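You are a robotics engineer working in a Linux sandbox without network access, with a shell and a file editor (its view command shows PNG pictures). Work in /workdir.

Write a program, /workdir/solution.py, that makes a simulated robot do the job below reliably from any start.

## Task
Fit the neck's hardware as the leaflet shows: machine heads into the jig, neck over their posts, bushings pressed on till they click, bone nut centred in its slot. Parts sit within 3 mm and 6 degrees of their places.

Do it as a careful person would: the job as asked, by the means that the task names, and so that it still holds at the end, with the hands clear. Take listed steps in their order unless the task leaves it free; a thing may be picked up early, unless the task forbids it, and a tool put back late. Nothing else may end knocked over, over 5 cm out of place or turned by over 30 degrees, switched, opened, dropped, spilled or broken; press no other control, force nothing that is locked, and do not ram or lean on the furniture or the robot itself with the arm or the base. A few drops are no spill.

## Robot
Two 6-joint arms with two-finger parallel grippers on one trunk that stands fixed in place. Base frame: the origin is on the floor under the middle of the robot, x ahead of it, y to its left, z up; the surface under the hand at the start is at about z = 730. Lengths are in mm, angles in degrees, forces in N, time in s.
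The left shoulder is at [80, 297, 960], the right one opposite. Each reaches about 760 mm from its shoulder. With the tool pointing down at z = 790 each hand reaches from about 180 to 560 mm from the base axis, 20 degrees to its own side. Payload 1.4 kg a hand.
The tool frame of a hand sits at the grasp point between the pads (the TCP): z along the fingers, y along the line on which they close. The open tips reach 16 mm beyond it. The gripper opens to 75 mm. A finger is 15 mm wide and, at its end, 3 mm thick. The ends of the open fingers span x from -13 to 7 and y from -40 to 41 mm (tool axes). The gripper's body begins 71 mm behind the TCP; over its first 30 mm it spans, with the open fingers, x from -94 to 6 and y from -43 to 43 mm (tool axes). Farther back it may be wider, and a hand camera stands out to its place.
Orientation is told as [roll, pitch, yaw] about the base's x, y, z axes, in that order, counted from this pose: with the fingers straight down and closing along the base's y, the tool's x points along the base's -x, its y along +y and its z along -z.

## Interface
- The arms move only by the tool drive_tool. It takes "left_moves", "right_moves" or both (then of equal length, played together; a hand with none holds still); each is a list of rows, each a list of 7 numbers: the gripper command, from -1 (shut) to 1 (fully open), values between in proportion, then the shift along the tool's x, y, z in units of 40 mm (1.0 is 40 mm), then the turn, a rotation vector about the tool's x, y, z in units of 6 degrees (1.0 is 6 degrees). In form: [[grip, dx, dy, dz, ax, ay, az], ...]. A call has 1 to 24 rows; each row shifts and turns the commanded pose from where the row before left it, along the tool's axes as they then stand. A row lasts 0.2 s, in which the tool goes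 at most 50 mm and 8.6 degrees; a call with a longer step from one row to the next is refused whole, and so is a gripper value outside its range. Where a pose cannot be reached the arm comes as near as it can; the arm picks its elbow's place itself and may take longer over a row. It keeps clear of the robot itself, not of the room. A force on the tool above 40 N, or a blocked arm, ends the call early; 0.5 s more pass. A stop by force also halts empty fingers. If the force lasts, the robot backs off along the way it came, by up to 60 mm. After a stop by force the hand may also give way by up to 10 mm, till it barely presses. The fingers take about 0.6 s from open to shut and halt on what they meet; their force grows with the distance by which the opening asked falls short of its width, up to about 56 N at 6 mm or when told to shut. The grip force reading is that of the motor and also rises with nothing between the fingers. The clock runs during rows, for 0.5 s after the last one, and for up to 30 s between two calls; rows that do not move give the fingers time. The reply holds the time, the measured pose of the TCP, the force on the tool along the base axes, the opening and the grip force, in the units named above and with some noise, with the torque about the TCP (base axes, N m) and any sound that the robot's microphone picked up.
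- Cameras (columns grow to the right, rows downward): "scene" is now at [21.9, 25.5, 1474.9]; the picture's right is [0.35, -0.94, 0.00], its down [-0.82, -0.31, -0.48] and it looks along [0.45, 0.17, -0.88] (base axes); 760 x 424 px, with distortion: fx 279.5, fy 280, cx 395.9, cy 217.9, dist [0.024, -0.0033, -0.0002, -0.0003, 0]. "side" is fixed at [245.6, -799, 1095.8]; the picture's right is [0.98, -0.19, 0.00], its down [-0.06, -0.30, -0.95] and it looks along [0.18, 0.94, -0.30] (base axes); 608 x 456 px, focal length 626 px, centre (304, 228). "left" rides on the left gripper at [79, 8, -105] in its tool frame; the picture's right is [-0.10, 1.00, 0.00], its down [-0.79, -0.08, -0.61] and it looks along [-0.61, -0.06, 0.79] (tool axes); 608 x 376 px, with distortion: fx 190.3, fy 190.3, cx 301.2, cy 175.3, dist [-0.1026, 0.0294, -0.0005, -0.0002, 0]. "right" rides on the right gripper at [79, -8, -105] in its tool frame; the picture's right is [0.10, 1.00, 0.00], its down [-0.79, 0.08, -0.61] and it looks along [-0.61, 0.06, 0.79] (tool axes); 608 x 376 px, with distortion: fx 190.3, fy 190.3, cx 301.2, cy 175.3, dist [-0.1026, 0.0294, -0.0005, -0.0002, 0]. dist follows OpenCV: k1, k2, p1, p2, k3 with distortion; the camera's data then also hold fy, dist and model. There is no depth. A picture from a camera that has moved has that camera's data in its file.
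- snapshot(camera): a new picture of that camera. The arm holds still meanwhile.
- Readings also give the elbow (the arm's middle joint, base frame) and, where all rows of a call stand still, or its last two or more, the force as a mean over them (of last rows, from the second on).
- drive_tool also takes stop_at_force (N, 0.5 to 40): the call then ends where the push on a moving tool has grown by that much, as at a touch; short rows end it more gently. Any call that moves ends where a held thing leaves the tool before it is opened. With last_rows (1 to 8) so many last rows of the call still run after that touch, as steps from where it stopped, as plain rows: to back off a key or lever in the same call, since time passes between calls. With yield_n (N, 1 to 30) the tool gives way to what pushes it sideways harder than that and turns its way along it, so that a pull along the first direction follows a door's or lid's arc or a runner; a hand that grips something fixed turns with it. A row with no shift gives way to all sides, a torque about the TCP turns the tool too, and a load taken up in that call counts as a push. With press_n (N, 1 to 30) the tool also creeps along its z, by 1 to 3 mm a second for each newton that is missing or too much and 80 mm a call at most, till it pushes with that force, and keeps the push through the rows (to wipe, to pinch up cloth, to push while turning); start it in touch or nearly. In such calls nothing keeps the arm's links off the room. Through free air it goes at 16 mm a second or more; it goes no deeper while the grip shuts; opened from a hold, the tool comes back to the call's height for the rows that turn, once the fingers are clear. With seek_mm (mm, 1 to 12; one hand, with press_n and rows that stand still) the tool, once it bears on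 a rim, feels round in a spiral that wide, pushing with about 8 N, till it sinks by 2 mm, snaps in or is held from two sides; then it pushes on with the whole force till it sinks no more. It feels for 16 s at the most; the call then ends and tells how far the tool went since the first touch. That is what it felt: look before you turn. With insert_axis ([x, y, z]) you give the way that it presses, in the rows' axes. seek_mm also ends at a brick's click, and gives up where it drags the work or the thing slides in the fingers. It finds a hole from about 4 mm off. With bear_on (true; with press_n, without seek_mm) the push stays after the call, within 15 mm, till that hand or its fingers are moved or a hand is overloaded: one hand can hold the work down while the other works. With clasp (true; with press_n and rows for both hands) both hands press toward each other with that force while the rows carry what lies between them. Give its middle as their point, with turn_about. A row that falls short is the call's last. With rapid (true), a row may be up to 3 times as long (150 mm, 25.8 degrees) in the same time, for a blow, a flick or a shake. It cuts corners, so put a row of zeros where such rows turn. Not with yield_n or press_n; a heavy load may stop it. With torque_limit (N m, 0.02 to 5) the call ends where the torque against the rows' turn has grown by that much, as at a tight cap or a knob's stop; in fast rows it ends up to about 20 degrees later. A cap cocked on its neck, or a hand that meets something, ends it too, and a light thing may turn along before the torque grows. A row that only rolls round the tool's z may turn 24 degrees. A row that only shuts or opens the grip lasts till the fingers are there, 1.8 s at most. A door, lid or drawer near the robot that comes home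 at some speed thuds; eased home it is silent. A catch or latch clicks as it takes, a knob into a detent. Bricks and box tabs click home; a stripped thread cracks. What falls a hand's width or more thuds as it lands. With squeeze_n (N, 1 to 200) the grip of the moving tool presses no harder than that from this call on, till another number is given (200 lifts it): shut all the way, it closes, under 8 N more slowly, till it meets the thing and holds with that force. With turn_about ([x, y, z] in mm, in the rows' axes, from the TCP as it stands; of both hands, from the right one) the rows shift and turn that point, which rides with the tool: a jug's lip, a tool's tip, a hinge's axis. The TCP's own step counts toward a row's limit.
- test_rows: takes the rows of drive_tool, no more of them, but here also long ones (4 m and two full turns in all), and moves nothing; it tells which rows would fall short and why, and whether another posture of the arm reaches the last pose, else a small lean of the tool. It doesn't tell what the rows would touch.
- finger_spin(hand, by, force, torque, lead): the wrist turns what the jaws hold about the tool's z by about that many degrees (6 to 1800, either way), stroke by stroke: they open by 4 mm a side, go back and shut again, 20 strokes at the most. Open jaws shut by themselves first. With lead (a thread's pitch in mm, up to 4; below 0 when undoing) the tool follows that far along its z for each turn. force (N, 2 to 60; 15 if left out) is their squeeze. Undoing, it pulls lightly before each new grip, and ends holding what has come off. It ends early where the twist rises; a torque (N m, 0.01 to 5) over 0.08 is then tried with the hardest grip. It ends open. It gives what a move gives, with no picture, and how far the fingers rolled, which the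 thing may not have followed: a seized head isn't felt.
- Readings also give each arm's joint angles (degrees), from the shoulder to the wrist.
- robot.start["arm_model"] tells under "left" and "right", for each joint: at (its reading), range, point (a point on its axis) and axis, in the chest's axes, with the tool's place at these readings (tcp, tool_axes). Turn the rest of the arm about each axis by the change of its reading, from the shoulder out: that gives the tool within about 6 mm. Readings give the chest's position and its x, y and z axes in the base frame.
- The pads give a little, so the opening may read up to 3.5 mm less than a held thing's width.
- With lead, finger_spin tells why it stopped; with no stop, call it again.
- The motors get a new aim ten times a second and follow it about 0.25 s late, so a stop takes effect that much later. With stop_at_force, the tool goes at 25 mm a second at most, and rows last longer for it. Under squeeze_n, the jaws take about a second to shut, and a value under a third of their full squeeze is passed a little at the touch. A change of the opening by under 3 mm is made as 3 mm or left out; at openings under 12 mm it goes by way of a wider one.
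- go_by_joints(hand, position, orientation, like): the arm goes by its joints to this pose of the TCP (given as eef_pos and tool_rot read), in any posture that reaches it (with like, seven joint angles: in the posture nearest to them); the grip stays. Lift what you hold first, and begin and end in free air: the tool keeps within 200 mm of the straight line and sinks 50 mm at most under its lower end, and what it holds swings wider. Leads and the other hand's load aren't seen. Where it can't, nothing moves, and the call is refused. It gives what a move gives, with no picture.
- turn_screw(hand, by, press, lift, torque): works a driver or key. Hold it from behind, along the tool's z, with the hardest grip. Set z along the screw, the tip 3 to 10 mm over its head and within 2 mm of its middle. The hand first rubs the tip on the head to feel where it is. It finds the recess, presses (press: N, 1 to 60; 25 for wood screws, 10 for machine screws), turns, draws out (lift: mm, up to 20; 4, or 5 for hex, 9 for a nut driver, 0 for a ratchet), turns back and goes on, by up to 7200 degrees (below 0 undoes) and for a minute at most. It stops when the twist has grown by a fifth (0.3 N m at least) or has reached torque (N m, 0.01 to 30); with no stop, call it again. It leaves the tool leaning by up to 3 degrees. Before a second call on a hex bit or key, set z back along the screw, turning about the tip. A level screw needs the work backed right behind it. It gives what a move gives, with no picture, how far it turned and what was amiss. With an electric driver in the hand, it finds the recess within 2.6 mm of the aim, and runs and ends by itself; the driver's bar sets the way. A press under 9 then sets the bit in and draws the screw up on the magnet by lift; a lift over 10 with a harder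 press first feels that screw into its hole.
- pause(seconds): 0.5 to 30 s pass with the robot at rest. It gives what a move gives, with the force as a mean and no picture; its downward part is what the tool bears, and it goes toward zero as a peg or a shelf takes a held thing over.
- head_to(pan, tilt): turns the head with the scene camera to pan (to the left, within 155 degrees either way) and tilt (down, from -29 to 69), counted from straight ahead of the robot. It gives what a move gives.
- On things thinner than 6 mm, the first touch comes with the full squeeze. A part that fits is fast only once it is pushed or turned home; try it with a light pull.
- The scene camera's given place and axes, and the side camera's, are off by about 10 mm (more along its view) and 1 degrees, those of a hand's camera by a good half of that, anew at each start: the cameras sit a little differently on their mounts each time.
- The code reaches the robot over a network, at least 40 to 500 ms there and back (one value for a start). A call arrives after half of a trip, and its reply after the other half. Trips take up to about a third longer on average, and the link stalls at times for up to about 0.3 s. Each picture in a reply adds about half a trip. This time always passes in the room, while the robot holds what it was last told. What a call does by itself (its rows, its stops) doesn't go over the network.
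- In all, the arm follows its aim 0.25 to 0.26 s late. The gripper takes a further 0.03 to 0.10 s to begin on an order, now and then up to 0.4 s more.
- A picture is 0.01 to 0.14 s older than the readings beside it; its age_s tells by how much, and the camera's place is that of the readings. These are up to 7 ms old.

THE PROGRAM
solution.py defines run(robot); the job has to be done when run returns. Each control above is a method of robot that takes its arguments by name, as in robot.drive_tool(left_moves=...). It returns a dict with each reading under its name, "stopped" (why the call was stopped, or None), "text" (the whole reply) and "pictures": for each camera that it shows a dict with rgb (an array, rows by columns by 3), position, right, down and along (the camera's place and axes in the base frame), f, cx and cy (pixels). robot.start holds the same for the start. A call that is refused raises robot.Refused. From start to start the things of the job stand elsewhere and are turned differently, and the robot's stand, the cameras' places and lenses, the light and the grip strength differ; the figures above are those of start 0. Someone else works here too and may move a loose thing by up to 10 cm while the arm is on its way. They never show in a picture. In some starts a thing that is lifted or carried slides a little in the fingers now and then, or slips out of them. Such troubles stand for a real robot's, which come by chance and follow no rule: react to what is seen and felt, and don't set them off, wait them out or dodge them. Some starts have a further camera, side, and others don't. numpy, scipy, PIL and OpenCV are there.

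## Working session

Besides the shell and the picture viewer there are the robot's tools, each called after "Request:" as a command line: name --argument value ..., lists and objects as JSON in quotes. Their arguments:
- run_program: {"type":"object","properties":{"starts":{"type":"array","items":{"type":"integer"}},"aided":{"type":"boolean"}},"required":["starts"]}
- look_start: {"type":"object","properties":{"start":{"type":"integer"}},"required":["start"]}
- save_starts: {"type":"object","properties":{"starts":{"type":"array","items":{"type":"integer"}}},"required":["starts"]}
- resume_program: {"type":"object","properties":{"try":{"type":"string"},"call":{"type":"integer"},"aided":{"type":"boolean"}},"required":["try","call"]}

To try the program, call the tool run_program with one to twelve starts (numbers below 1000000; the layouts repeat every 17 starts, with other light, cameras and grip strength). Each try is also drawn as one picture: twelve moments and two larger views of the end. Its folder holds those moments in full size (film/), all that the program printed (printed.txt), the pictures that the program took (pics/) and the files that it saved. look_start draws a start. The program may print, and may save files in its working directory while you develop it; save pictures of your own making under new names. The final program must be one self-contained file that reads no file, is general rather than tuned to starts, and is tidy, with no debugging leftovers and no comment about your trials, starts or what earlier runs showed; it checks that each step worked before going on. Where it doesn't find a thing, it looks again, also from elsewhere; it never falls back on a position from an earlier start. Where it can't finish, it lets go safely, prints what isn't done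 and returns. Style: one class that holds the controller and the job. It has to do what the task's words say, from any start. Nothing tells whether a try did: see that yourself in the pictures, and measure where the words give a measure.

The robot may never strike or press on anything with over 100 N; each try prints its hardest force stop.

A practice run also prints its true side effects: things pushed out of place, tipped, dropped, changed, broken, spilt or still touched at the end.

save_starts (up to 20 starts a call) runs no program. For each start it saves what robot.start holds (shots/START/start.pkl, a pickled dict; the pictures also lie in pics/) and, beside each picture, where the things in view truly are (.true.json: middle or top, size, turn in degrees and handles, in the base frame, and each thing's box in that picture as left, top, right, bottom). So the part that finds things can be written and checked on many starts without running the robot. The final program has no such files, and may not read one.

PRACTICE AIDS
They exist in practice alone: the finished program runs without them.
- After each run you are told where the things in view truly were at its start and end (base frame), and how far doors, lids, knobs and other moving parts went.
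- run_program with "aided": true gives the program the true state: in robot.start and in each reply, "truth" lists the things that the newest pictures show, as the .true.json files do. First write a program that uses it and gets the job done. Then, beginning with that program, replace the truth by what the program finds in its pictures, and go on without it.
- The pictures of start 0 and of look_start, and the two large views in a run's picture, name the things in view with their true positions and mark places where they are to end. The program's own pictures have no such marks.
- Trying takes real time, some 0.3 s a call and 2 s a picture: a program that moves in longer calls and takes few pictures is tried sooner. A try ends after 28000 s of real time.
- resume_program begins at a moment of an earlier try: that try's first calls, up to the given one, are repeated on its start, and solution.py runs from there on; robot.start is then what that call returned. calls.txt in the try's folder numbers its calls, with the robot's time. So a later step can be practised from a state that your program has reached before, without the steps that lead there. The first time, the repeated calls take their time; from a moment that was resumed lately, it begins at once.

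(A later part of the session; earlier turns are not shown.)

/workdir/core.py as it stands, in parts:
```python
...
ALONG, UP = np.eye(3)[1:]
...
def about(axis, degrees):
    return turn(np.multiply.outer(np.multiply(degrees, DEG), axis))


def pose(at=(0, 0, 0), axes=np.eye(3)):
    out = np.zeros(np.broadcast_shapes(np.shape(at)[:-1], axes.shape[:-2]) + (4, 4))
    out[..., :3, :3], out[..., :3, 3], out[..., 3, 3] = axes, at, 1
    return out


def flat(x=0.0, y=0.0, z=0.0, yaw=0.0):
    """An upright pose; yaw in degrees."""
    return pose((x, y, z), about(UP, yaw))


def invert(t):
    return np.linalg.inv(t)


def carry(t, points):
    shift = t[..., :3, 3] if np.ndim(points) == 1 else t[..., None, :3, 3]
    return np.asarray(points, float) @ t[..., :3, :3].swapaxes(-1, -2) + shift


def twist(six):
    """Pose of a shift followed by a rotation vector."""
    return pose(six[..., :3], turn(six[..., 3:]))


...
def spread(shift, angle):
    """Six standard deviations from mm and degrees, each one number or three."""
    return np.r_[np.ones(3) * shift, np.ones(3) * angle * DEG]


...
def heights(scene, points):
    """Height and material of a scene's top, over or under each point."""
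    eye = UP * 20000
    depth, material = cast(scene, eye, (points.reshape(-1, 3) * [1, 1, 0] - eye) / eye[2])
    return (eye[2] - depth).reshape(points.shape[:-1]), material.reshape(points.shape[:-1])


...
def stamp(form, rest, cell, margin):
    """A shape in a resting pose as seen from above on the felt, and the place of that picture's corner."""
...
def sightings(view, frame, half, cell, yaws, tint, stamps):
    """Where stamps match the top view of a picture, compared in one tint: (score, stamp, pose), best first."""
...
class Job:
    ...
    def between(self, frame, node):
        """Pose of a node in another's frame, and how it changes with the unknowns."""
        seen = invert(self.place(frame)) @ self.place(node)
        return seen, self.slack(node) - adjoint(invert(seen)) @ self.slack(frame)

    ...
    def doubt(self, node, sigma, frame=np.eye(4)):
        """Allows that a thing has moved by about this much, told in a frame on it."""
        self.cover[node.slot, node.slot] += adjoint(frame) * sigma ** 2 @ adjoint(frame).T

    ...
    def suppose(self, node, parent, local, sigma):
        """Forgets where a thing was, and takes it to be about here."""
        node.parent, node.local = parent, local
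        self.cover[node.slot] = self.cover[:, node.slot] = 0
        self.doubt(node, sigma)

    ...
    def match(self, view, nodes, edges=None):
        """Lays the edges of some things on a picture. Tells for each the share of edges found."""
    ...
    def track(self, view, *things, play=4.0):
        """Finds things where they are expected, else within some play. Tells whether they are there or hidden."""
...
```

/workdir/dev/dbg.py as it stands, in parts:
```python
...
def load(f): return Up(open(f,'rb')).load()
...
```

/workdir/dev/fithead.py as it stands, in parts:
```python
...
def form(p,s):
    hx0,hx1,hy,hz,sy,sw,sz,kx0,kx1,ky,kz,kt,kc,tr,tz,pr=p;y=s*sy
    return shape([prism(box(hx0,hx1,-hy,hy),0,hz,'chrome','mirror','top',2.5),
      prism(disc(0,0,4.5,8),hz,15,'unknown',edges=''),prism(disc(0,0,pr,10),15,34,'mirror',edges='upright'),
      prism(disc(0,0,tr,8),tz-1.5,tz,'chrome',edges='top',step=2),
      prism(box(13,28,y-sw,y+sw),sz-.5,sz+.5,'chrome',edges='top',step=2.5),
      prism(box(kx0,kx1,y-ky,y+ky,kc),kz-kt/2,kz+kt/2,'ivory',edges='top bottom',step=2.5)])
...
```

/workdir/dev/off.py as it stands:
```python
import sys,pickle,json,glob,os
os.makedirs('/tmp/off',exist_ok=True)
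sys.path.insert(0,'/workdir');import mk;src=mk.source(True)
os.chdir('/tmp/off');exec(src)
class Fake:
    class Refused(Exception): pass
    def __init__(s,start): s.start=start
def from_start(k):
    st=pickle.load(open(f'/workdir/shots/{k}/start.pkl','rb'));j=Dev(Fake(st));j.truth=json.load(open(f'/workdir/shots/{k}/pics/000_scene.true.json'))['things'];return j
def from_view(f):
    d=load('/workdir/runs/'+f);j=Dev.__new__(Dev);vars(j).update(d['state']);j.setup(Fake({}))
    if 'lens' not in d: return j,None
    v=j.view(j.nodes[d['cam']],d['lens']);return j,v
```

View /workdir/v/a.png

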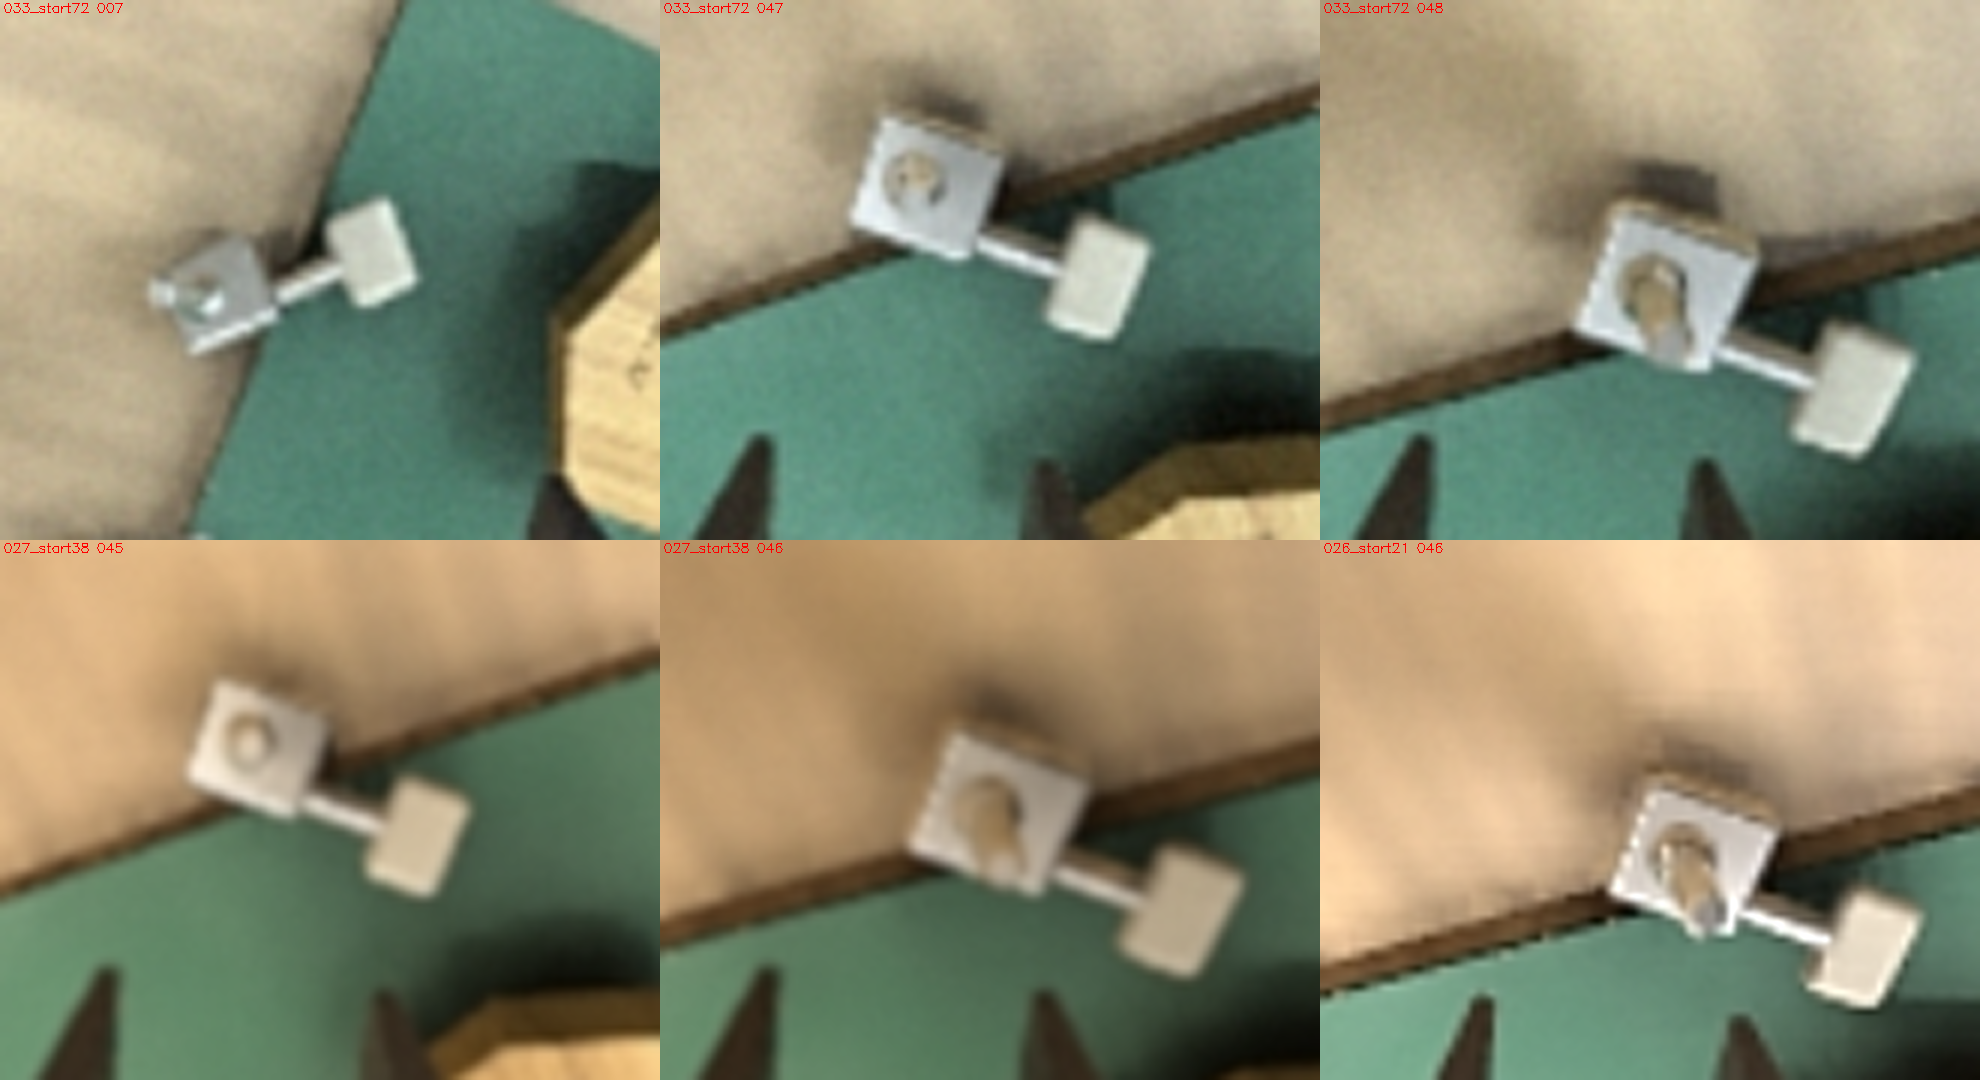

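```bash
cd /workdir && cat > dev/leanset.py <<'E'
import re,glob,pickle
out=[]
for f in sorted(glob.glob('/workdir/runs/0[23]*/log.txt')):
    r=f.split('/')[3]
    if int(r[:3]) not in(26,27,28,33): continue
    L=open(f).read()
    pre0=L.split('\nPLAN ')[0]
    done=set()
    for part in L.split('\nPLAN ')[1:]:
        if part[:4] not in('treb','bass'): continue
        n=part.split()[0];pre=part.split('in hand')[0]
        if n in done: continue
        done.add(n)
        m=re.findall(r'VIEW (\d+)|match %s \[(\S+)\].*\n +%s True \[.*l(\S+)\] err (\[.*?\]) true.* l(\d+)'%(n,n),pre)
        views=[x[0] for x in m if x[0]];m=[x[1:] for x in m if x[1]]
        if m and int(m[-1][3])>3:
            i=pre0.find('choose %s True'%n)
            sv=re.findall(r'VIEW (\d+)',pre0[:i])[-1]
            out.append((r,int(n[4:]),int(sv),[int(v) for v in views],int(m[-1][3])))
pickle.dump(out,open('/tmp/leanset.pkl','wb'))
for o in out: print(o)
E
python dev/leanset.py; grep -n "choose\|VIEW" runs/033_start72/log.txt | head -40; grep -n "choose\|VIEW" runs/028_start55/log.txt | head -30
```

```text
('026_start21', 10, 3, [35, 36], 9)
('026_start21', 14, 7, [45, 46], 28)
('026_start23', 11, 3, [37, 38], 20)
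('026_start25', 14, 7, [49, 50], 16)
('026_start26', 14, 7, [45, 46], 21)
('026_start29', 12, 3, [56, 57], 17)
('026_start31', 14, 7, [100, 101], 21)
('026_start33', 11, 3, [41, 42], 10)
('027_start34', 11, 3, [41, 42], 18)
('027_start35', 14, 7, [45, 46], 23)
('027_start38', 9, 3, [35, 36], 9)
('027_start38', 11, 3, [45, 46], 28)
('027_start40', 12, 3, [37, 38], 20)
('027_start43', 14, 7, [32, 33], 21)
('028_start46', 11, 3, [38, 39], 17)
('028_start48', 14, 7, [43, 44], 21)
('028_start50', 11, 3, [33, 34], 10)
('028_start51', 12, 3, [37, 38], 18)
('028_start52', 14, 7, [45, 46], 22)
('028_start55', 10, 3, [36, 37], 9)
('028_start55', 12, 3, [46, 47], 28)
('028_start59', 14, 7, [47, 48], 16)
('033_start72', 10, 3, [36, 37], 9)
('033_start72', 14, 7, [47, 48], 28)
('033_start74', 12, 3, [38, 39], 20)
('033_start76', 11, 3, [42, 43], 16)
('033_start77', 14, 7, [32, 33], 21)
('033_start80', 11, 3, [37, 38], 17)
('033_start82', 14, 7, [39, 40], 21)
1:VIEW 0 left t=0.0 call=0 cpu=0 [287.1 169.2 1013.2 y-0 t-0]
3:VIEW 1 right t=0.0 call=0 cpu=0 [320.3 -83.0 955.7 y1 t-0]
7:VIEW 2 scene t=11.1 call=5 cpu=1 [0.0 0.0 0.0 y-180 t-0]
13:VIEW 3 right t=21.0 call=8 cpu=5 [456.6 -152.6 860.5 y15 t5]
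18:   choose bass9 True [-40.7 -228.8 0.0 y4.2 l0.0] err [ 1.3 16.2  0.4] true bass [470.0, -80.0, 757.0] y-86.0 l0
26:   choose bass10 True [-7.3 -394.1 -8.0 y129.9 l8.6] err [-0.5 16.1 -0.4] true bass [481.0, -233.0, 752.0] y41.0 l9
30:   choose treb11 True [-8.7 -175.6 0.0 y-177.1 l0.0] err [ 1.6 16.6  0.5] true treb [470.0, -29.0, 757.0] y-88.0 l0
37:   choose bass12 False [-81.9 -378.8 -3.9 y134.7 l20.0] 
44:   choose bass12 False [-88.6 -386.2 -5.8 y135.5 l20.0] 
47:   choose bass12 False [-139.7 -337.3 0.0 y-45.0 l0.0] 
50:   choose bass12 False [-141.2 -340.3 0.0 y-37.5 l0.0] 
52:VIEW 4 right t=29.6 call=11 cpu=11 [447.9 -34.8 856.1 y30 t10]
57:   choose treb12 True [-8.8 -123.5 0.0 y173.5 l0.0] err [-0.9  0.4  0.5] true treb [470.0, 26.0, 757.0] y-95.0 l0
60:   choose bass13 False [-38.6 -76.9 0.0 y-157.5 l0.0] 
63:   choose bass13 False [-39.4 -76.1 0.0 y-150.0 l0.0] 
66:   choose bass13 False [-76.0 -88.4 0.0 y7.5 l0.0] 
69:   choose bass13 False [-74.3 -91.4 0.0 y15.0 l0.0] 
72:   choose bass13 False [-41.8 -80.0 0.0 y120.0 l0.0] 
75:   choose bass13 False [-68.8 -57.5 0.0 y-30.0 l0.0] 
78:   choose bass13 False [-62.5 -105.6 0.0 y45.0 l0.0] 
81:VIEW 5 left t=45.8 call=16 cpu=14 [456.7 109.7 862.0 y-30 t5]
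86:   choose treb13 True [-8.6 -69.8 -0.0 y-176.5 l0.0] err [-0.5  0.2  0.5] true treb [470.0, 77.0, 757.0] y-86.0 l0
89:   choose bush15 True [-42.5 22.3 8.0 y0.0 l0.0] err [-0.5  0.3 -0. ] true bras [452.0, 172.0, 752.0] y90.0 l0
92:   choose bush16 True [-42.7 62.3 8.0 y-0.0 l0.0] err [-0.7  0.3 -0. ] true bras [452.0, 212.0, 752.0] y90.0 l0
95:   choose bush17 True [-42.6 -17.5 8.0 y0.0 l0.0] err [-0.6  0.5 -0. ] true bras [452.0, 132.0, 752.0] y90.0 l0
98:   choose bush18 True [-0.8 22.4 8.0 y0.0 l0.0] err [-0.8  0.4  0. ] true bras [494.0, 172.0, 752.0] y90.0 l0
101:   choose bush19 True [-0.8 -17.6 8.0 y0.0 l0.0] err [-0.8  0.4  0. ] true bras [494.0, 132.0, 752.0] y90.0 l0
104:   choose bush20 True [-0.7 62.4 8.0 y-0.0 l0.0] err [-0.7  0.4  0. ] true bras [494.0, 212.0, 752.0] y90.0 l0
106:VIEW 6 left t=54.1 call=20 cpu=18 [465.9 233.8 860.1 y-15 t-0]
110:   choose bass14 False [-33.8 126.3 0.0 y0.0 l0.0] 
113:   choose nut8 True [-21.5 120.0 8.0 y0.2 l0.0] err [-0.6  0.   0. ] true bone [473.0, 270.0, 752.0] y-90.0 l0
116:VIEW 7 right t=66.0 call=25 cpu=20 [392.7 -222.7 860.9 y15 t-5]
125:   choose bass14 True [-87.8 -383.9 -7.1 y135.3 l4.4] err [ 3.3  4.7 -3.4] true bass [392.0, -227.0, 754.0] y45.0 l28
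143:VIEW 8 right t=75.5 call=29 cpu=24 [562.8 -44.9 828.8 y-0 t40]
146:VIEW 9 right t=78.7 call=31 cpu=24 [565.8 -45.0 786.4 y-1 t41]
155:VIEW 10 right t=100.6 call=42 cpu=25 [532.4 -46.9 811.0 y-4 t42]
163:VIEW 11 right t=106.5 call=45 cpu=26 [485.2 35.3 831.0 y23 t20]
168:VIEW 12 right t=110.3 call=47 cpu=27 [488.1 39.8 793.1 y24 t22]
177:VIEW 13 right t=123.0 call=54 cpu=28 [481.8 36.1 791.6 y24 t20]
182:VIEW 14 right t=127.8 call=56 cpu=28 [534.3 -49.6 818.6 y24 t18]
1:VIEW 0 left t=0.0 call=0 cpu=0 [345.1 190.6 955.6 y-1 t-0]
3:VIEW 1 right t=0.0 call=0 cpu=0 [263.3 -59.6 955.9 y1 t-0]
7:VIEW 2 scene t=11.0 call=5 cpu=1 [0.0 0.0 0.0 y-180 t-0]
13:VIEW 3 right t=20.5 call=9 cpu=3 [462.5 -184.8 860.8 y15 t-0]
18:   choose bass9 True [-41.1 -228.7 0.0 y4.0 l0.0] err [ -3.1 -14.    0.4] true bass [470.0, -80.0, 757.0] y-86.0 l0
26:   choose bass10 True [-7.5 -393.7 -8.0 y130.5 l8.5] err [ -4.1 -13.7  -0.5] true bass [481.0, -233.0, 752.0] y41.0 l9
30:   choose treb11 True [-9.2 -175.4 0.0 y-176.8 l0.0] err [ -3.1 -13.5   0.4] true treb [470.0, -29.0, 757.0] y-88.0 l0
38:   choose bass12 True [-90.2 -385.1 -1.2 y135.9 l1.1] err [-2.5 -9.3  1.9] true bass [393.0, -227.0, 754.0] y45.0 l28
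40:VIEW 4 right t=27.0 call=12 cpu=7 [443.9 -64.2 856.7 y30 t10]
45:   choose treb13 True [-8.3 -123.4 0.0 y173.3 l0.0] err [-0.4  0.5  0.5] true treb [470.0, 26.0, 757.0] y-95.0 l0
48:   choose bass14 False [-38.6 -76.9 0.0 y-157.5 l0.0] 
51:   choose bass14 False [-38.6 -77.4 0.0 y-150.0 l0.0] 
54:   choose bass14 False [-41.8 -80.0 0.0 y120.0 l0.0] 
57:   choose bass14 False [-41.1 -79.5 0.0 y120.0 l0.0] 
60:   choose bass14 False [-76.0 -88.4 0.0 y7.5 l0.0] 
63:   choose bass14 False [-75.8 -83.3 0.0 y0.0 l0.0] 
66:VIEW 5 left t=42.9 call=17 cpu=10 [451.8 82.4 861.2 y-30 t5]
71:   choose treb14 True [-8.3 -70.2 0.0 y-176.5 l0.0] err [-0.2 -0.2  0.5] true treb [470.0, 77.0, 757.0] y-86.0 l0
74:   choose bush15 True [-42.4 22.4 8.0 y-0.0 l0.0] err [-0.4  0.4  0. ] true bras [452.0, 172.0, 752.0] y90.0 l0
77:   choose bush16 True [-42.4 62.4 8.0 y-0.0 l0.0] err [-0.4  0.4  0. ] true bras [452.0, 212.0, 752.0] y90.0 l0
80:   choose bush17 True [-42.2 -17.8 8.0 y-0.0 l0.0] err [-0.2  0.2 -0. ] true bras [452.0, 132.0, 752.0] y90.0 l0
83:   choose bush18 True [-0.3 22.4 8.0 y-0.0 l0.0] err [-0.3  0.4  0. ] true bras [494.0, 172.0, 752.0] y90.0 l0
86:   choose bush19 True [-0.4 62.5 8.0 y-0.0 l0.0] err [-0.4  0.5  0. ] true bras [494.0, 212.0, 752.0] y90.0 l0
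89:   choose bush20 True [-0.2 -17.8 8.0 y-0.0 l0.0] err [-0.2  0.2  0. ] true bras [494.0, 132.0, 752.0] y90.0 l0
91:VIEW 6 left t=50.0 call=21 cpu=12 [461.5 206.1 859.0 y-15 t-0]
95:   choose nut8 True [-21.5 120.0 8.0 y0.0 l0.0] err [-0.5  0.   0. ] true bone [473.0, 270.0, 752.0] y-90.0 l0
114:VIEW 7 right t=62.8 call=26 cpu=13 [558.1 -68.9 826.8 y-1 t40]
117:VIEW 8 right t=65.8 call=28 cpu=14 [560.2 -65.9 790.5 y-1 t42]
126:VIEW 9 right t=86.6 call=39 cpu=14 [538.4 -69.3 811.9 y-3 t42]
134:VIEW 10 right t=93.7 call=43 cpu=15 [478.8 -39.3 829.8 y32 t25]
```

```bash
cd /workdir && cat > /tmp/l2.py <<'E'
exec(open('/workdir/dev/off.py').read())
import sys
S=pickle.load(open('/tmp/leanset.pkl','rb'))[int(sys.argv[1])::2]
out=[]
for run,n,sv,views,true in S:
    jc,_=from_view(f'{run}/im/{views[0]:03d}.pkl');old=jc.nodes[n].local;form=jc.nodes[n].form
    for which in (sv,views[0]):
        j,v=from_view(f'{run}/im/{which:03d}.pkl')
        j.track(v,j.board,j.jig,j.neck)
        part=j.nodes[n];sort=part.kind
        eye=j.between(j.board,v.camera)[0]
        mid=carry(old,form.points.mean(0))
        station=(*mid[:2],0)
        level=flat(*station[:2],sort.level)
        stamps=[stamp(f,flat(),1.5,6) for f in sort.forms]
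        ss=sightings(v,invert(eye)@level,(60,60),1.5,np.arange(0,360,7.5),sort.tint,stamps)
        ss=[s for s in ss if np.linalg.norm((carry(level@s[2],sort.forms[s[1]].points.mean(0))-mid)[:2])<14]
        if not ss: print(run,n,which,'none');continue
        seen=level@ss[0][2];ray=seen[:3,3]-eye[:3,3];upright=seen@flat(z=-sort.level)
        obstacles,underside=j.obstacles(part),sort.forms[0].skin[sort.forms[0].skin[:,2]<7.5]
        ground=np.maximum(heights(obstacles,carry(upright,underside))[0],-9)
        axis=np.cross((ground-ground.mean())@carry(upright,underside),UP);axis/=np.linalg.norm(axis)+1e-9
        res=[]
        for lean,swing in [(0,0)]+[(l,s) for l in(10,20,30) for s in(-50,-25,0,25,50)]:
            R=about(about(UP,swing)@axis,lean)
            place=pose(upright[:3,3],R@upright[:3,:3]);pts=carry(place,underside)
            rise=(heights(obstacles,pts)[0]-pts[:,2]).max()
            place=pose(ray*rise/ray[2])@place
            part.form=form;j.suppose(part,j.board,place,np.zeros(6));j.doubt(part,spread((3,3,2),5),pose(form.points.mean(0)))
            r=j.match(v,[part])
            if r.lesson is None: continue
            new=place@twist(r.lesson[2]);pts=carry(new,underside)
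            res.append(dict(lean=lean,swing=swing,share=r.share[0],length=r.length[0],new=new,gap=(heights(obstacles,pts)[0]-pts[:,2]).max()))
        out.append((run,n,which==sv,true,res))
pickle.dump(out,open(f'/tmp/l2_{sys.argv[1]}.pkl','wb'))
E
(python /tmp/l2.py 0 & python /tmp/l2.py 1; wait); cat > /tmp/l3.py <<'E'
import pickle,numpy as np
D=sorted(sum([pickle.load(open(f'/tmp/l2_{i}.pkl','rb')) for i in(0,1)],[]),key=lambda d:(d[3],d[0],not d[2]))
def ln(t): return np.degrees(np.arccos(t[2,2]))
for run,n,search,true,res in D:
    s=f'{run} {"S" if search else "c"} {true:2d} '
    for name,sel,key in [('old',lambda r:r['swing']==0 and r['lean']<30,lambda r:r['share']),('30',lambda r:r['swing']==0,lambda r:r['share']*r['length']**.5),('sw',lambda r:abs(r['swing'])<30,lambda r:r['share']*r['length']**.5),('sw50',lambda r:True,lambda r:r['share']*r['length']**.5),('sw.3',lambda r:abs(r['swing'])<30,lambda r:r['share']*r['length']**.3)]:
        b=max([r for r in res if sel(r)],key=key)
        s+=f"| {name} {ln(b['new']):2.0f} ({b['new'][0,2]:5.2f},{b['new'][1,2]:5.2f}) {b['share']:.2f} {b['length']:3.0f} "
    print(s)
E
python /tmp/l3.py
```

```text
026_start21 S  9 | old  9 ( 0.11,-0.11) 0.95  93 | 30  6 ( 0.08,-0.07) 0.94  96 | sw  6 ( 0.08,-0.07) 0.94  96 | sw50  6 ( 0.08,-0.07) 0.94  96 | sw.3  6 ( 0.08,-0.07) 0.94  96 
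026_start21 c  9 | old  9 ( 0.10,-0.11) 0.95 106 | 30  9 ( 0.10,-0.11) 0.95 106 | sw  8 ( 0.08,-0.11) 0.97 116 | sw50  8 ( 0.08,-0.11) 0.97 116 | sw.3  8 ( 0.08,-0.11) 0.97 116 
027_start38 S  9 | old  9 ( 0.10,-0.13) 0.97  97 | 30  7 ( 0.08,-0.09) 0.97  98 | sw  7 ( 0.08,-0.09) 0.97  98 | sw50  8 ( 0.07,-0.13) 0.97  99 | sw.3  7 ( 0.08,-0.09) 0.97  98 
027_start38 c  9 | old  8 ( 0.08,-0.11) 0.92 126 | 30  8 ( 0.08,-0.11) 0.92 126 | sw  8 (-0.00,-0.14) 0.93 129 | sw50  8 ( 0.02,-0.13) 0.94 127 | sw.3  8 (-0.00,-0.14) 0.93 129 
028_start55 S  9 | old  8 ( 0.10,-0.11) 0.97  99 | 30  8 ( 0.10,-0.11) 0.97  99 | sw  8 ( 0.08,-0.11) 0.97 100 | sw50  7 ( 0.05,-0.11) 0.96 103 | sw.3  8 ( 0.08,-0.11) 0.97 100 
028_start55 c  9 | old  8 ( 0.08,-0.12) 0.97 114 | 30  8 ( 0.08,-0.12) 0.97 114 | sw  8 ( 0.07,-0.12) 0.98 114 | sw50  8 ( 0.07,-0.12) 0.98 114 | sw.3  8 ( 0.07,-0.12) 0.98 114 
033_start72 S  9 | old  9 ( 0.10,-0.11) 0.93  93 | 30  9 ( 0.10,-0.11) 0.93  93 | sw  8 ( 0.09,-0.11) 0.92  97 | sw50  8 ( 0.09,-0.11) 0.92  97 | sw.3  8 ( 0.09,-0.11) 0.92  97 
033_start72 c  9 | old  8 ( 0.09,-0.10) 0.97 111 | 30  8 ( 0.09,-0.11) 0.97 112 | sw  8 ( 0.09,-0.11) 0.97 112 | sw50  8 ( 0.09,-0.11) 0.97 112 | sw.3  8 ( 0.09,-0.10) 0.97 111 
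026_start33 S 10 | old 10 ( 0.02,-0.17) 0.99 124 | 30 10 ( 0.02,-0.17) 0.99 124 | sw 10 ( 0.02,-0.17) 0.99 124 | sw50 16 (-0.16,-0.21) 0.94 140 | sw.3 10 (-0.00,-0.17) 0.99 124 
026_start33 c 10 | old 10 ( 0.05,-0.17) 0.97 122 | 30 10 ( 0.05,-0.17) 0.97 122 | sw 10 ( 0.05,-0.17) 0.97 122 | sw50 10 ( 0.05,-0.17) 0.97 122 | sw.3 10 ( 0.05,-0.17) 0.97 122 
028_start50 S 10 | old 10 ( 0.01,-0.17) 0.97 108 | 30 10 ( 0.01,-0.17) 0.97 108 | sw 10 ( 0.00,-0.17) 0.96 110 | sw50  9 (-0.01,-0.16) 0.96 111 | sw.3 10 ( 0.01,-0.17) 0.97 108 
028_start50 c 10 | old 11 ( 0.10,-0.17) 0.96 132 | 30 11 ( 0.10,-0.17) 0.96 132 | sw 11 ( 0.10,-0.17) 0.96 132 | sw50 11 ( 0.10,-0.17) 0.96 132 | sw.3 11 ( 0.10,-0.17) 0.96 132 
026_start25 S 16 | old 13 ( 0.07,-0.22) 0.92  96 | 30 18 ( 0.10,-0.29) 0.93  96 | sw 18 ( 0.10,-0.29) 0.93  96 | sw50 13 ( 0.01,-0.22) 0.94  97 | sw.3 18 ( 0.10,-0.29) 0.93  96 
026_start25 c 16 | old 13 ( 0.04,-0.23) 0.94 123 | 30 13 ( 0.04,-0.23) 0.94 123 | sw 15 ( 0.02,-0.25) 0.96 123 | sw50 15 (-0.00,-0.26) 0.98 124 | sw.3 15 ( 0.02,-0.25) 0.96 123 
028_start59 S 16 | old 14 ( 0.14,-0.20) 0.90  89 | 30 19 ( 0.15,-0.30) 0.91  93 | sw 17 ( 0.01,-0.29) 0.92 104 | sw50 17 ( 0.01,-0.29) 0.92 104 | sw.3 17 ( 0.01,-0.29) 0.92 104 
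028_start59 c 16 | old 15 ( 0.09,-0.24) 0.94 120 | 30 15 ( 0.09,-0.24) 0.94 120 | sw 15 ( 0.03,-0.26) 0.96 119 | sw50 16 (-0.00,-0.27) 0.98 122 | sw.3 15 ( 0.03,-0.26) 0.96 119 
033_start76 S 16 | old 14 ( 0.14,-0.19) 0.93 125 | 30 12 ( 0.09,-0.19) 0.93 131 | sw 12 ( 0.09,-0.19) 0.93 131 | sw50 12 ( 0.09,-0.19) 0.93 131 | sw.3 16 (-0.01,-0.28) 0.96 122 
033_start76 c 16 | old 14 ( 0.05,-0.24) 0.86 116 | 30 14 ( 0.05,-0.24) 0.86 116 | sw 15 ( 0.02,-0.26) 0.88 123 | sw50 15 ( 0.02,-0.26) 0.88 123 | sw.3 15 ( 0.02,-0.26) 0.88 123 
026_start29 S 17 | old 15 ( 0.01,-0.26) 0.96  96 | 30 15 ( 0.01,-0.26) 0.96  96 | sw 19 (-0.03,-0.33) 0.96 101 | sw50 19 (-0.03,-0.33) 0.96 101 | sw.3 19 (-0.03,-0.33) 0.96 101 
026_start29 c 17 | old 15 (-0.02,-0.26) 0.90 103 | 30 15 (-0.02,-0.26) 0.90 103 | sw 16 (-0.05,-0.26) 0.90 103 | sw50 16 (-0.05,-0.26) 0.90 103 | sw.3 16 (-0.05,-0.26) 0.90 103 
028_start46 S 17 | old 17 ( 0.01,-0.30) 0.96  85 | 30 17 ( 0.01,-0.30) 0.96  85 | sw 17 ( 0.01,-0.30) 0.96  85 | sw50 19 (-0.14,-0.29) 0.89 100 | sw.3 17 (-0.02,-0.30) 0.96  84 
028_start46 c 17 | old 15 ( 0.01,-0.26) 0.90  97 | 30 19 ( 0.03,-0.33) 0.89 101 | sw 14 (-0.02,-0.23) 0.91  98 | sw50 14 (-0.02,-0.23) 0.91  98 | sw.3 14 (-0.02,-0.23) 0.91  98 
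033_start80 S 17 | old 17 (-0.00,-0.30) 0.95  89 | 30 17 (-0.00,-0.30) 0.95  89 | sw 17 (-0.00,-0.30) 0.95  89 | sw50 17 (-0.00,-0.30) 0.95  89 | sw.3 17 (-0.00,-0.30) 0.95  89 
033_start80 c 17 | old 13 ( 0.04,-0.22) 0.86  98 | 30 19 ( 0.05,-0.33) 0.84 102 | sw 14 (-0.06,-0.24) 0.89 104 | sw50 14 (-0.06,-0.24) 0.89 104 | sw.3 14 (-0.06,-0.24) 0.89 104 
027_start34 S 18 | old 12 ( 0.17,-0.12) 0.87  82 | 30 12 ( 0.17,-0.12) 0.87  82 | sw 12 ( 0.17,-0.12) 0.87  82 | sw50 12 ( 0.17,-0.12) 0.87  82 | sw.3 12 ( 0.17,-0.12) 0.87  82 
027_start34 c 18 | old 13 ( 0.18,-0.13) 0.98  79 | 30 13 ( 0.18,-0.13) 0.98  79 | sw 13 ( 0.18,-0.13) 0.98  79 | sw50 13 ( 0.18,-0.13) 0.98  79 | sw.3 13 ( 0.18,-0.13) 0.98  79 
028_start51 S 18 | old 17 ( 0.19,-0.22) 0.90  88 | 30 17 ( 0.19,-0.22) 0.90  88 | sw 15 ( 0.18,-0.19) 0.90  90 | sw50 15 ( 0.19,-0.18) 0.93  90 | sw.3 18 ( 0.23,-0.20) 0.92  88 
028_start51 c 18 | old 12 ( 0.16,-0.12) 0.87  78 | 30 12 ( 0.16,-0.12) 0.87  78 | sw 12 ( 0.16,-0.12) 0.87  78 | sw50 12 ( 0.16,-0.12) 0.87  78 | sw.3 12 ( 0.16,-0.12) 0.87  78 
026_start23 S 20 | old 20 (-0.02,-0.34) 0.96 115 | 30 21 (-0.01,-0.36) 0.95 118 | sw 20 ( 0.01,-0.34) 0.95 118 | sw50 20 (-0.01,-0.34) 0.96 118 | sw.3 20 ( 0.01,-0.34) 0.95 118 
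026_start23 c 20 | old 17 (-0.03,-0.29) 0.78 100 | 30 17 (-0.03,-0.29) 0.78 100 | sw 17 (-0.03,-0.29) 0.78 100 | sw50 17 (-0.03,-0.29) 0.78 100 | sw.3 17 (-0.03,-0.29) 0.78 100 
027_start40 S 20 | old 20 (-0.00,-0.34) 0.98 125 | 30 21 (-0.00,-0.36) 0.98 127 | sw 21 (-0.00,-0.36) 0.98 127 | sw50 21 (-0.00,-0.36) 0.98 127 | sw.3 21 (-0.00,-0.36) 0.98 127 
027_start40 c 20 | old 17 (-0.01,-0.29) 0.80  98 | 30 16 (-0.04,-0.27) 0.80  99 | sw 16 (-0.06,-0.27) 0.80 100 | sw50 16 (-0.06,-0.27) 0.80 100 | sw.3 17 (-0.01,-0.29) 0.80  98 
033_start74 S 20 | old 20 (-0.01,-0.34) 1.00  97 | 30 21 (-0.01,-0.36) 0.97 104 | sw 20 (-0.03,-0.35) 0.97 107 | sw50 20 (-0.03,-0.35) 0.97 107 | sw.3 20 (-0.01,-0.34) 1.00  97 
033_start74 c 20 | old 16 (-0.05,-0.28) 0.79  94 | 30 16 (-0.05,-0.28) 0.79  94 | sw 16 (-0.05,-0.28) 0.79  94 | sw50 16 (-0.05,-0.28) 0.79  94 | sw.3 16 (-0.05,-0.28) 0.79  94 
026_start26 S 21 | old 22 ( 0.02,-0.37) 0.90  91 | 30 18 (-0.06,-0.30) 0.89  98 | sw 20 ( 0.06,-0.33) 0.92  98 | sw50 14 (-0.08,-0.24) 0.89 110 | sw.3 20 ( 0.06,-0.33) 0.92  98 
026_start26 c 21 | old 18 (-0.01,-0.30) 0.81  98 | 30 18 (-0.01,-0.30) 0.81  98 | sw 18 (-0.01,-0.30) 0.81  98 | sw50 18 (-0.01,-0.30) 0.81  98 | sw.3 18 (-0.01,-0.30) 0.81  98 
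026_start31 S 21 | old 19 (-0.04,-0.32) 0.98 104 | 30 19 (-0.04,-0.32) 0.98 104 | sw 17 (-0.15,-0.25) 0.98 117 | sw50 17 (-0.15,-0.25) 0.98 117 | sw.3 17 (-0.15,-0.25) 0.98 117 
026_start31 c 21 | old 15 (-0.07,-0.24) 0.74  97 | 30 15 (-0.07,-0.24) 0.74  97 | sw 15 (-0.05,-0.25) 0.78  96 | sw50 15 (-0.05,-0.25) 0.78  96 | sw.3 15 (-0.05,-0.25) 0.78  96 
027_start43 S 21 | old 21 ( 0.05,-0.36) 0.97  94 | 30 16 (-0.05,-0.27) 0.93 101 | sw 16 (-0.05,-0.27) 0.93 101 | sw50 16 (-0.05,-0.27) 0.93 101 | sw.3 21 ( 0.05,-0.36) 0.97  94 
027_start43 c 21 | old 19 ( 0.02,-0.32) 0.84 104 | 30 23 ( 0.01,-0.38) 0.86 103 | sw 18 (-0.09,-0.29) 0.89 108 | sw50 18 (-0.09,-0.29) 0.89 108 | sw.3 18 (-0.09,-0.29) 0.89 108 
028_start48 S 21 | old 16 (-0.08,-0.26) 0.94 101 | 30 20 (-0.10,-0.33) 0.93 104 | sw 17 (-0.04,-0.28) 0.98 103 | sw50 17 (-0.04,-0.28) 0.98 103 | sw.3 17 (-0.04,-0.28) 0.98 103 
028_start48 c 21 | old 17 (-0.05,-0.29) 0.69  96 | 30 17 (-0.05,-0.29) 0.69  96 | sw 17 (-0.05,-0.29) 0.69  96 | sw50 17 (-0.05,-0.29) 0.69  96 | sw.3 17 (-0.05,-0.29) 0.69  96 
033_start77 S 21 | old 19 (-0.02,-0.32) 0.92  98 | 30 19 (-0.02,-0.32) 0.92  98 | sw 20 (-0.09,-0.32) 0.93  95 | sw50 20 (-0.09,-0.32) 0.93  95 | sw.3 20 (-0.09,-0.32) 0.93  95 
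033_start77 c 21 | old 17 (-0.04,-0.29) 0.77 100 | 30 17 (-0.04,-0.29) 0.77 100 | sw 17 (-0.07,-0.28) 0.77 101 | sw50 17 (-0.07,-0.28) 0.77 101 | sw.3 17 (-0.07,-0.28) 0.77 101 
033_start82 S 21 | old 19 (-0.09,-0.32) 0.87  99 | 30 18 (-0.07,-0.30) 0.87 100 | sw 18 (-0.05,-0.30) 0.92  98 | sw50 18 (-0.05,-0.30) 0.92  98 | sw.3 18 (-0.05,-0.30) 0.92  98 
033_start82 c 21 | old 16 (-0.06,-0.28) 0.73  96 | 30 22 (-0.11,-0.35) 0.74  96 | sw 22 (-0.11,-0.35) 0.74  96 | sw50 22 (-0.11,-0.35) 0.74  96 | sw.3 22 (-0.11,-0.35) 0.74  96 
028_start52 S 22 | old 18 (-0.05,-0.30) 0.97 102 | 30 18 (-0.05,-0.30) 0.97 102 | sw 16 (-0.16,-0.23) 0.94 117 | sw50 16 (-0.16,-0.23) 0.94 117 | sw.3 16 (-0.16,-0.23) 0.94 117 
028_start52 c 22 | old 18 (-0.05,-0.30) 0.80  93 | 30 18 (-0.05,-0.30) 0.80  93 | sw 18 (-0.05,-0.30) 0.80  93 | sw50 18 (-0.05,-0.30) 0.80  93 | sw.3 18 (-0.05,-0.30) 0.80  93 
027_start35 S 23 | old 16 (-0.06,-0.28) 0.97  98 | 30 16 (-0.06,-0.28) 0.97  98 | sw 23 (-0.24,-0.31) 0.97 116 | sw50 23 (-0.24,-0.31) 0.97 116 | sw.3 23 (-0.24,-0.31) 0.97 116 
027_start35 c 23 | old 17 (-0.06,-0.29) 0.80  93 | 30 17 (-0.06,-0.29) 0.80  93 | sw 17 (-0.02,-0.29) 0.81  92 | sw50 17 (-0.02,-0.29) 0.81  92 | sw.3 17 (-0.02,-0.29) 0.81  92 
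026_start21 S 28 | old  5 (-0.06,-0.07) 0.95 121 | 30  5 (-0.06,-0.07) 0.95 121 | sw  8 (-0.02,-0.14) 0.90 142 | sw50 19 (-0.08,-0.32) 0.93 150 | sw.3  5 (-0.06,-0.07) 0.95 121 
026_start21 c 28 | old 14 ( 0.02,-0.25) 0.93 144 | 30 16 ( 0.08,-0.27) 0.92 150 | sw 17 (-0.03,-0.29) 0.93 158 | sw50 21 (-0.15,-0.34) 0.99 146 | sw.3 17 (-0.03,-0.29) 0.93 158 
027_start38 S 28 | old  2 (-0.02, 0.02) 0.84 179 | 30  2 (-0.02, 0.02) 0.84 179 | sw  2 (-0.02, 0.02) 0.84 179 | sw50  2 (-0.02, 0.02) 0.84 179 | sw.3  2 (-0.02, 0.02) 0.84 179 
027_start38 c 28 | old 12 ( 0.01,-0.20) 0.92 147 | 30 12 ( 0.01,-0.20) 0.92 147 | sw 18 (-0.01,-0.32) 0.97 150 | sw50 26 (-0.19,-0.40) 0.98 177 | sw.3 18 (-0.01,-0.32) 0.97 150 
028_start55 S 28 | old  1 (-0.02, 0.01) 0.87 185 | 30  1 (-0.02, 0.01) 0.87 185 | sw  1 (-0.02, 0.01) 0.87 185 | sw50  1 (-0.02, 0.01) 0.87 185 | sw.3  1 (-0.02, 0.01) 0.87 185 
028_start55 c 28 | old 19 ( 0.13,-0.29) 0.93 150 | 30 13 ( 0.04,-0.22) 0.92 157 | sw 18 (-0.04,-0.30) 0.95 159 | sw50 25 (-0.20,-0.37) 1.00 179 | sw.3 16 (-0.01,-0.28) 0.97 155 
033_start72 S 28 | old  4 (-0.05,-0.06) 0.91 129 | 30  4 (-0.05,-0.06) 0.91 129 | sw 18 ( 0.01,-0.31) 0.94 147 | sw50 20 (-0.07,-0.33) 0.91 162 | sw.3 18 ( 0.01,-0.31) 0.94 147 
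033_start72 c 28 | old 16 ( 0.07,-0.26) 0.86 160 | 30 16 ( 0.07,-0.26) 0.86 160 | sw 17 (-0.02,-0.29) 0.94 165 | sw50 20 (-0.12,-0.33) 0.98 158 | sw.3 17 (-0.02,-0.29) 0.94 165 
```

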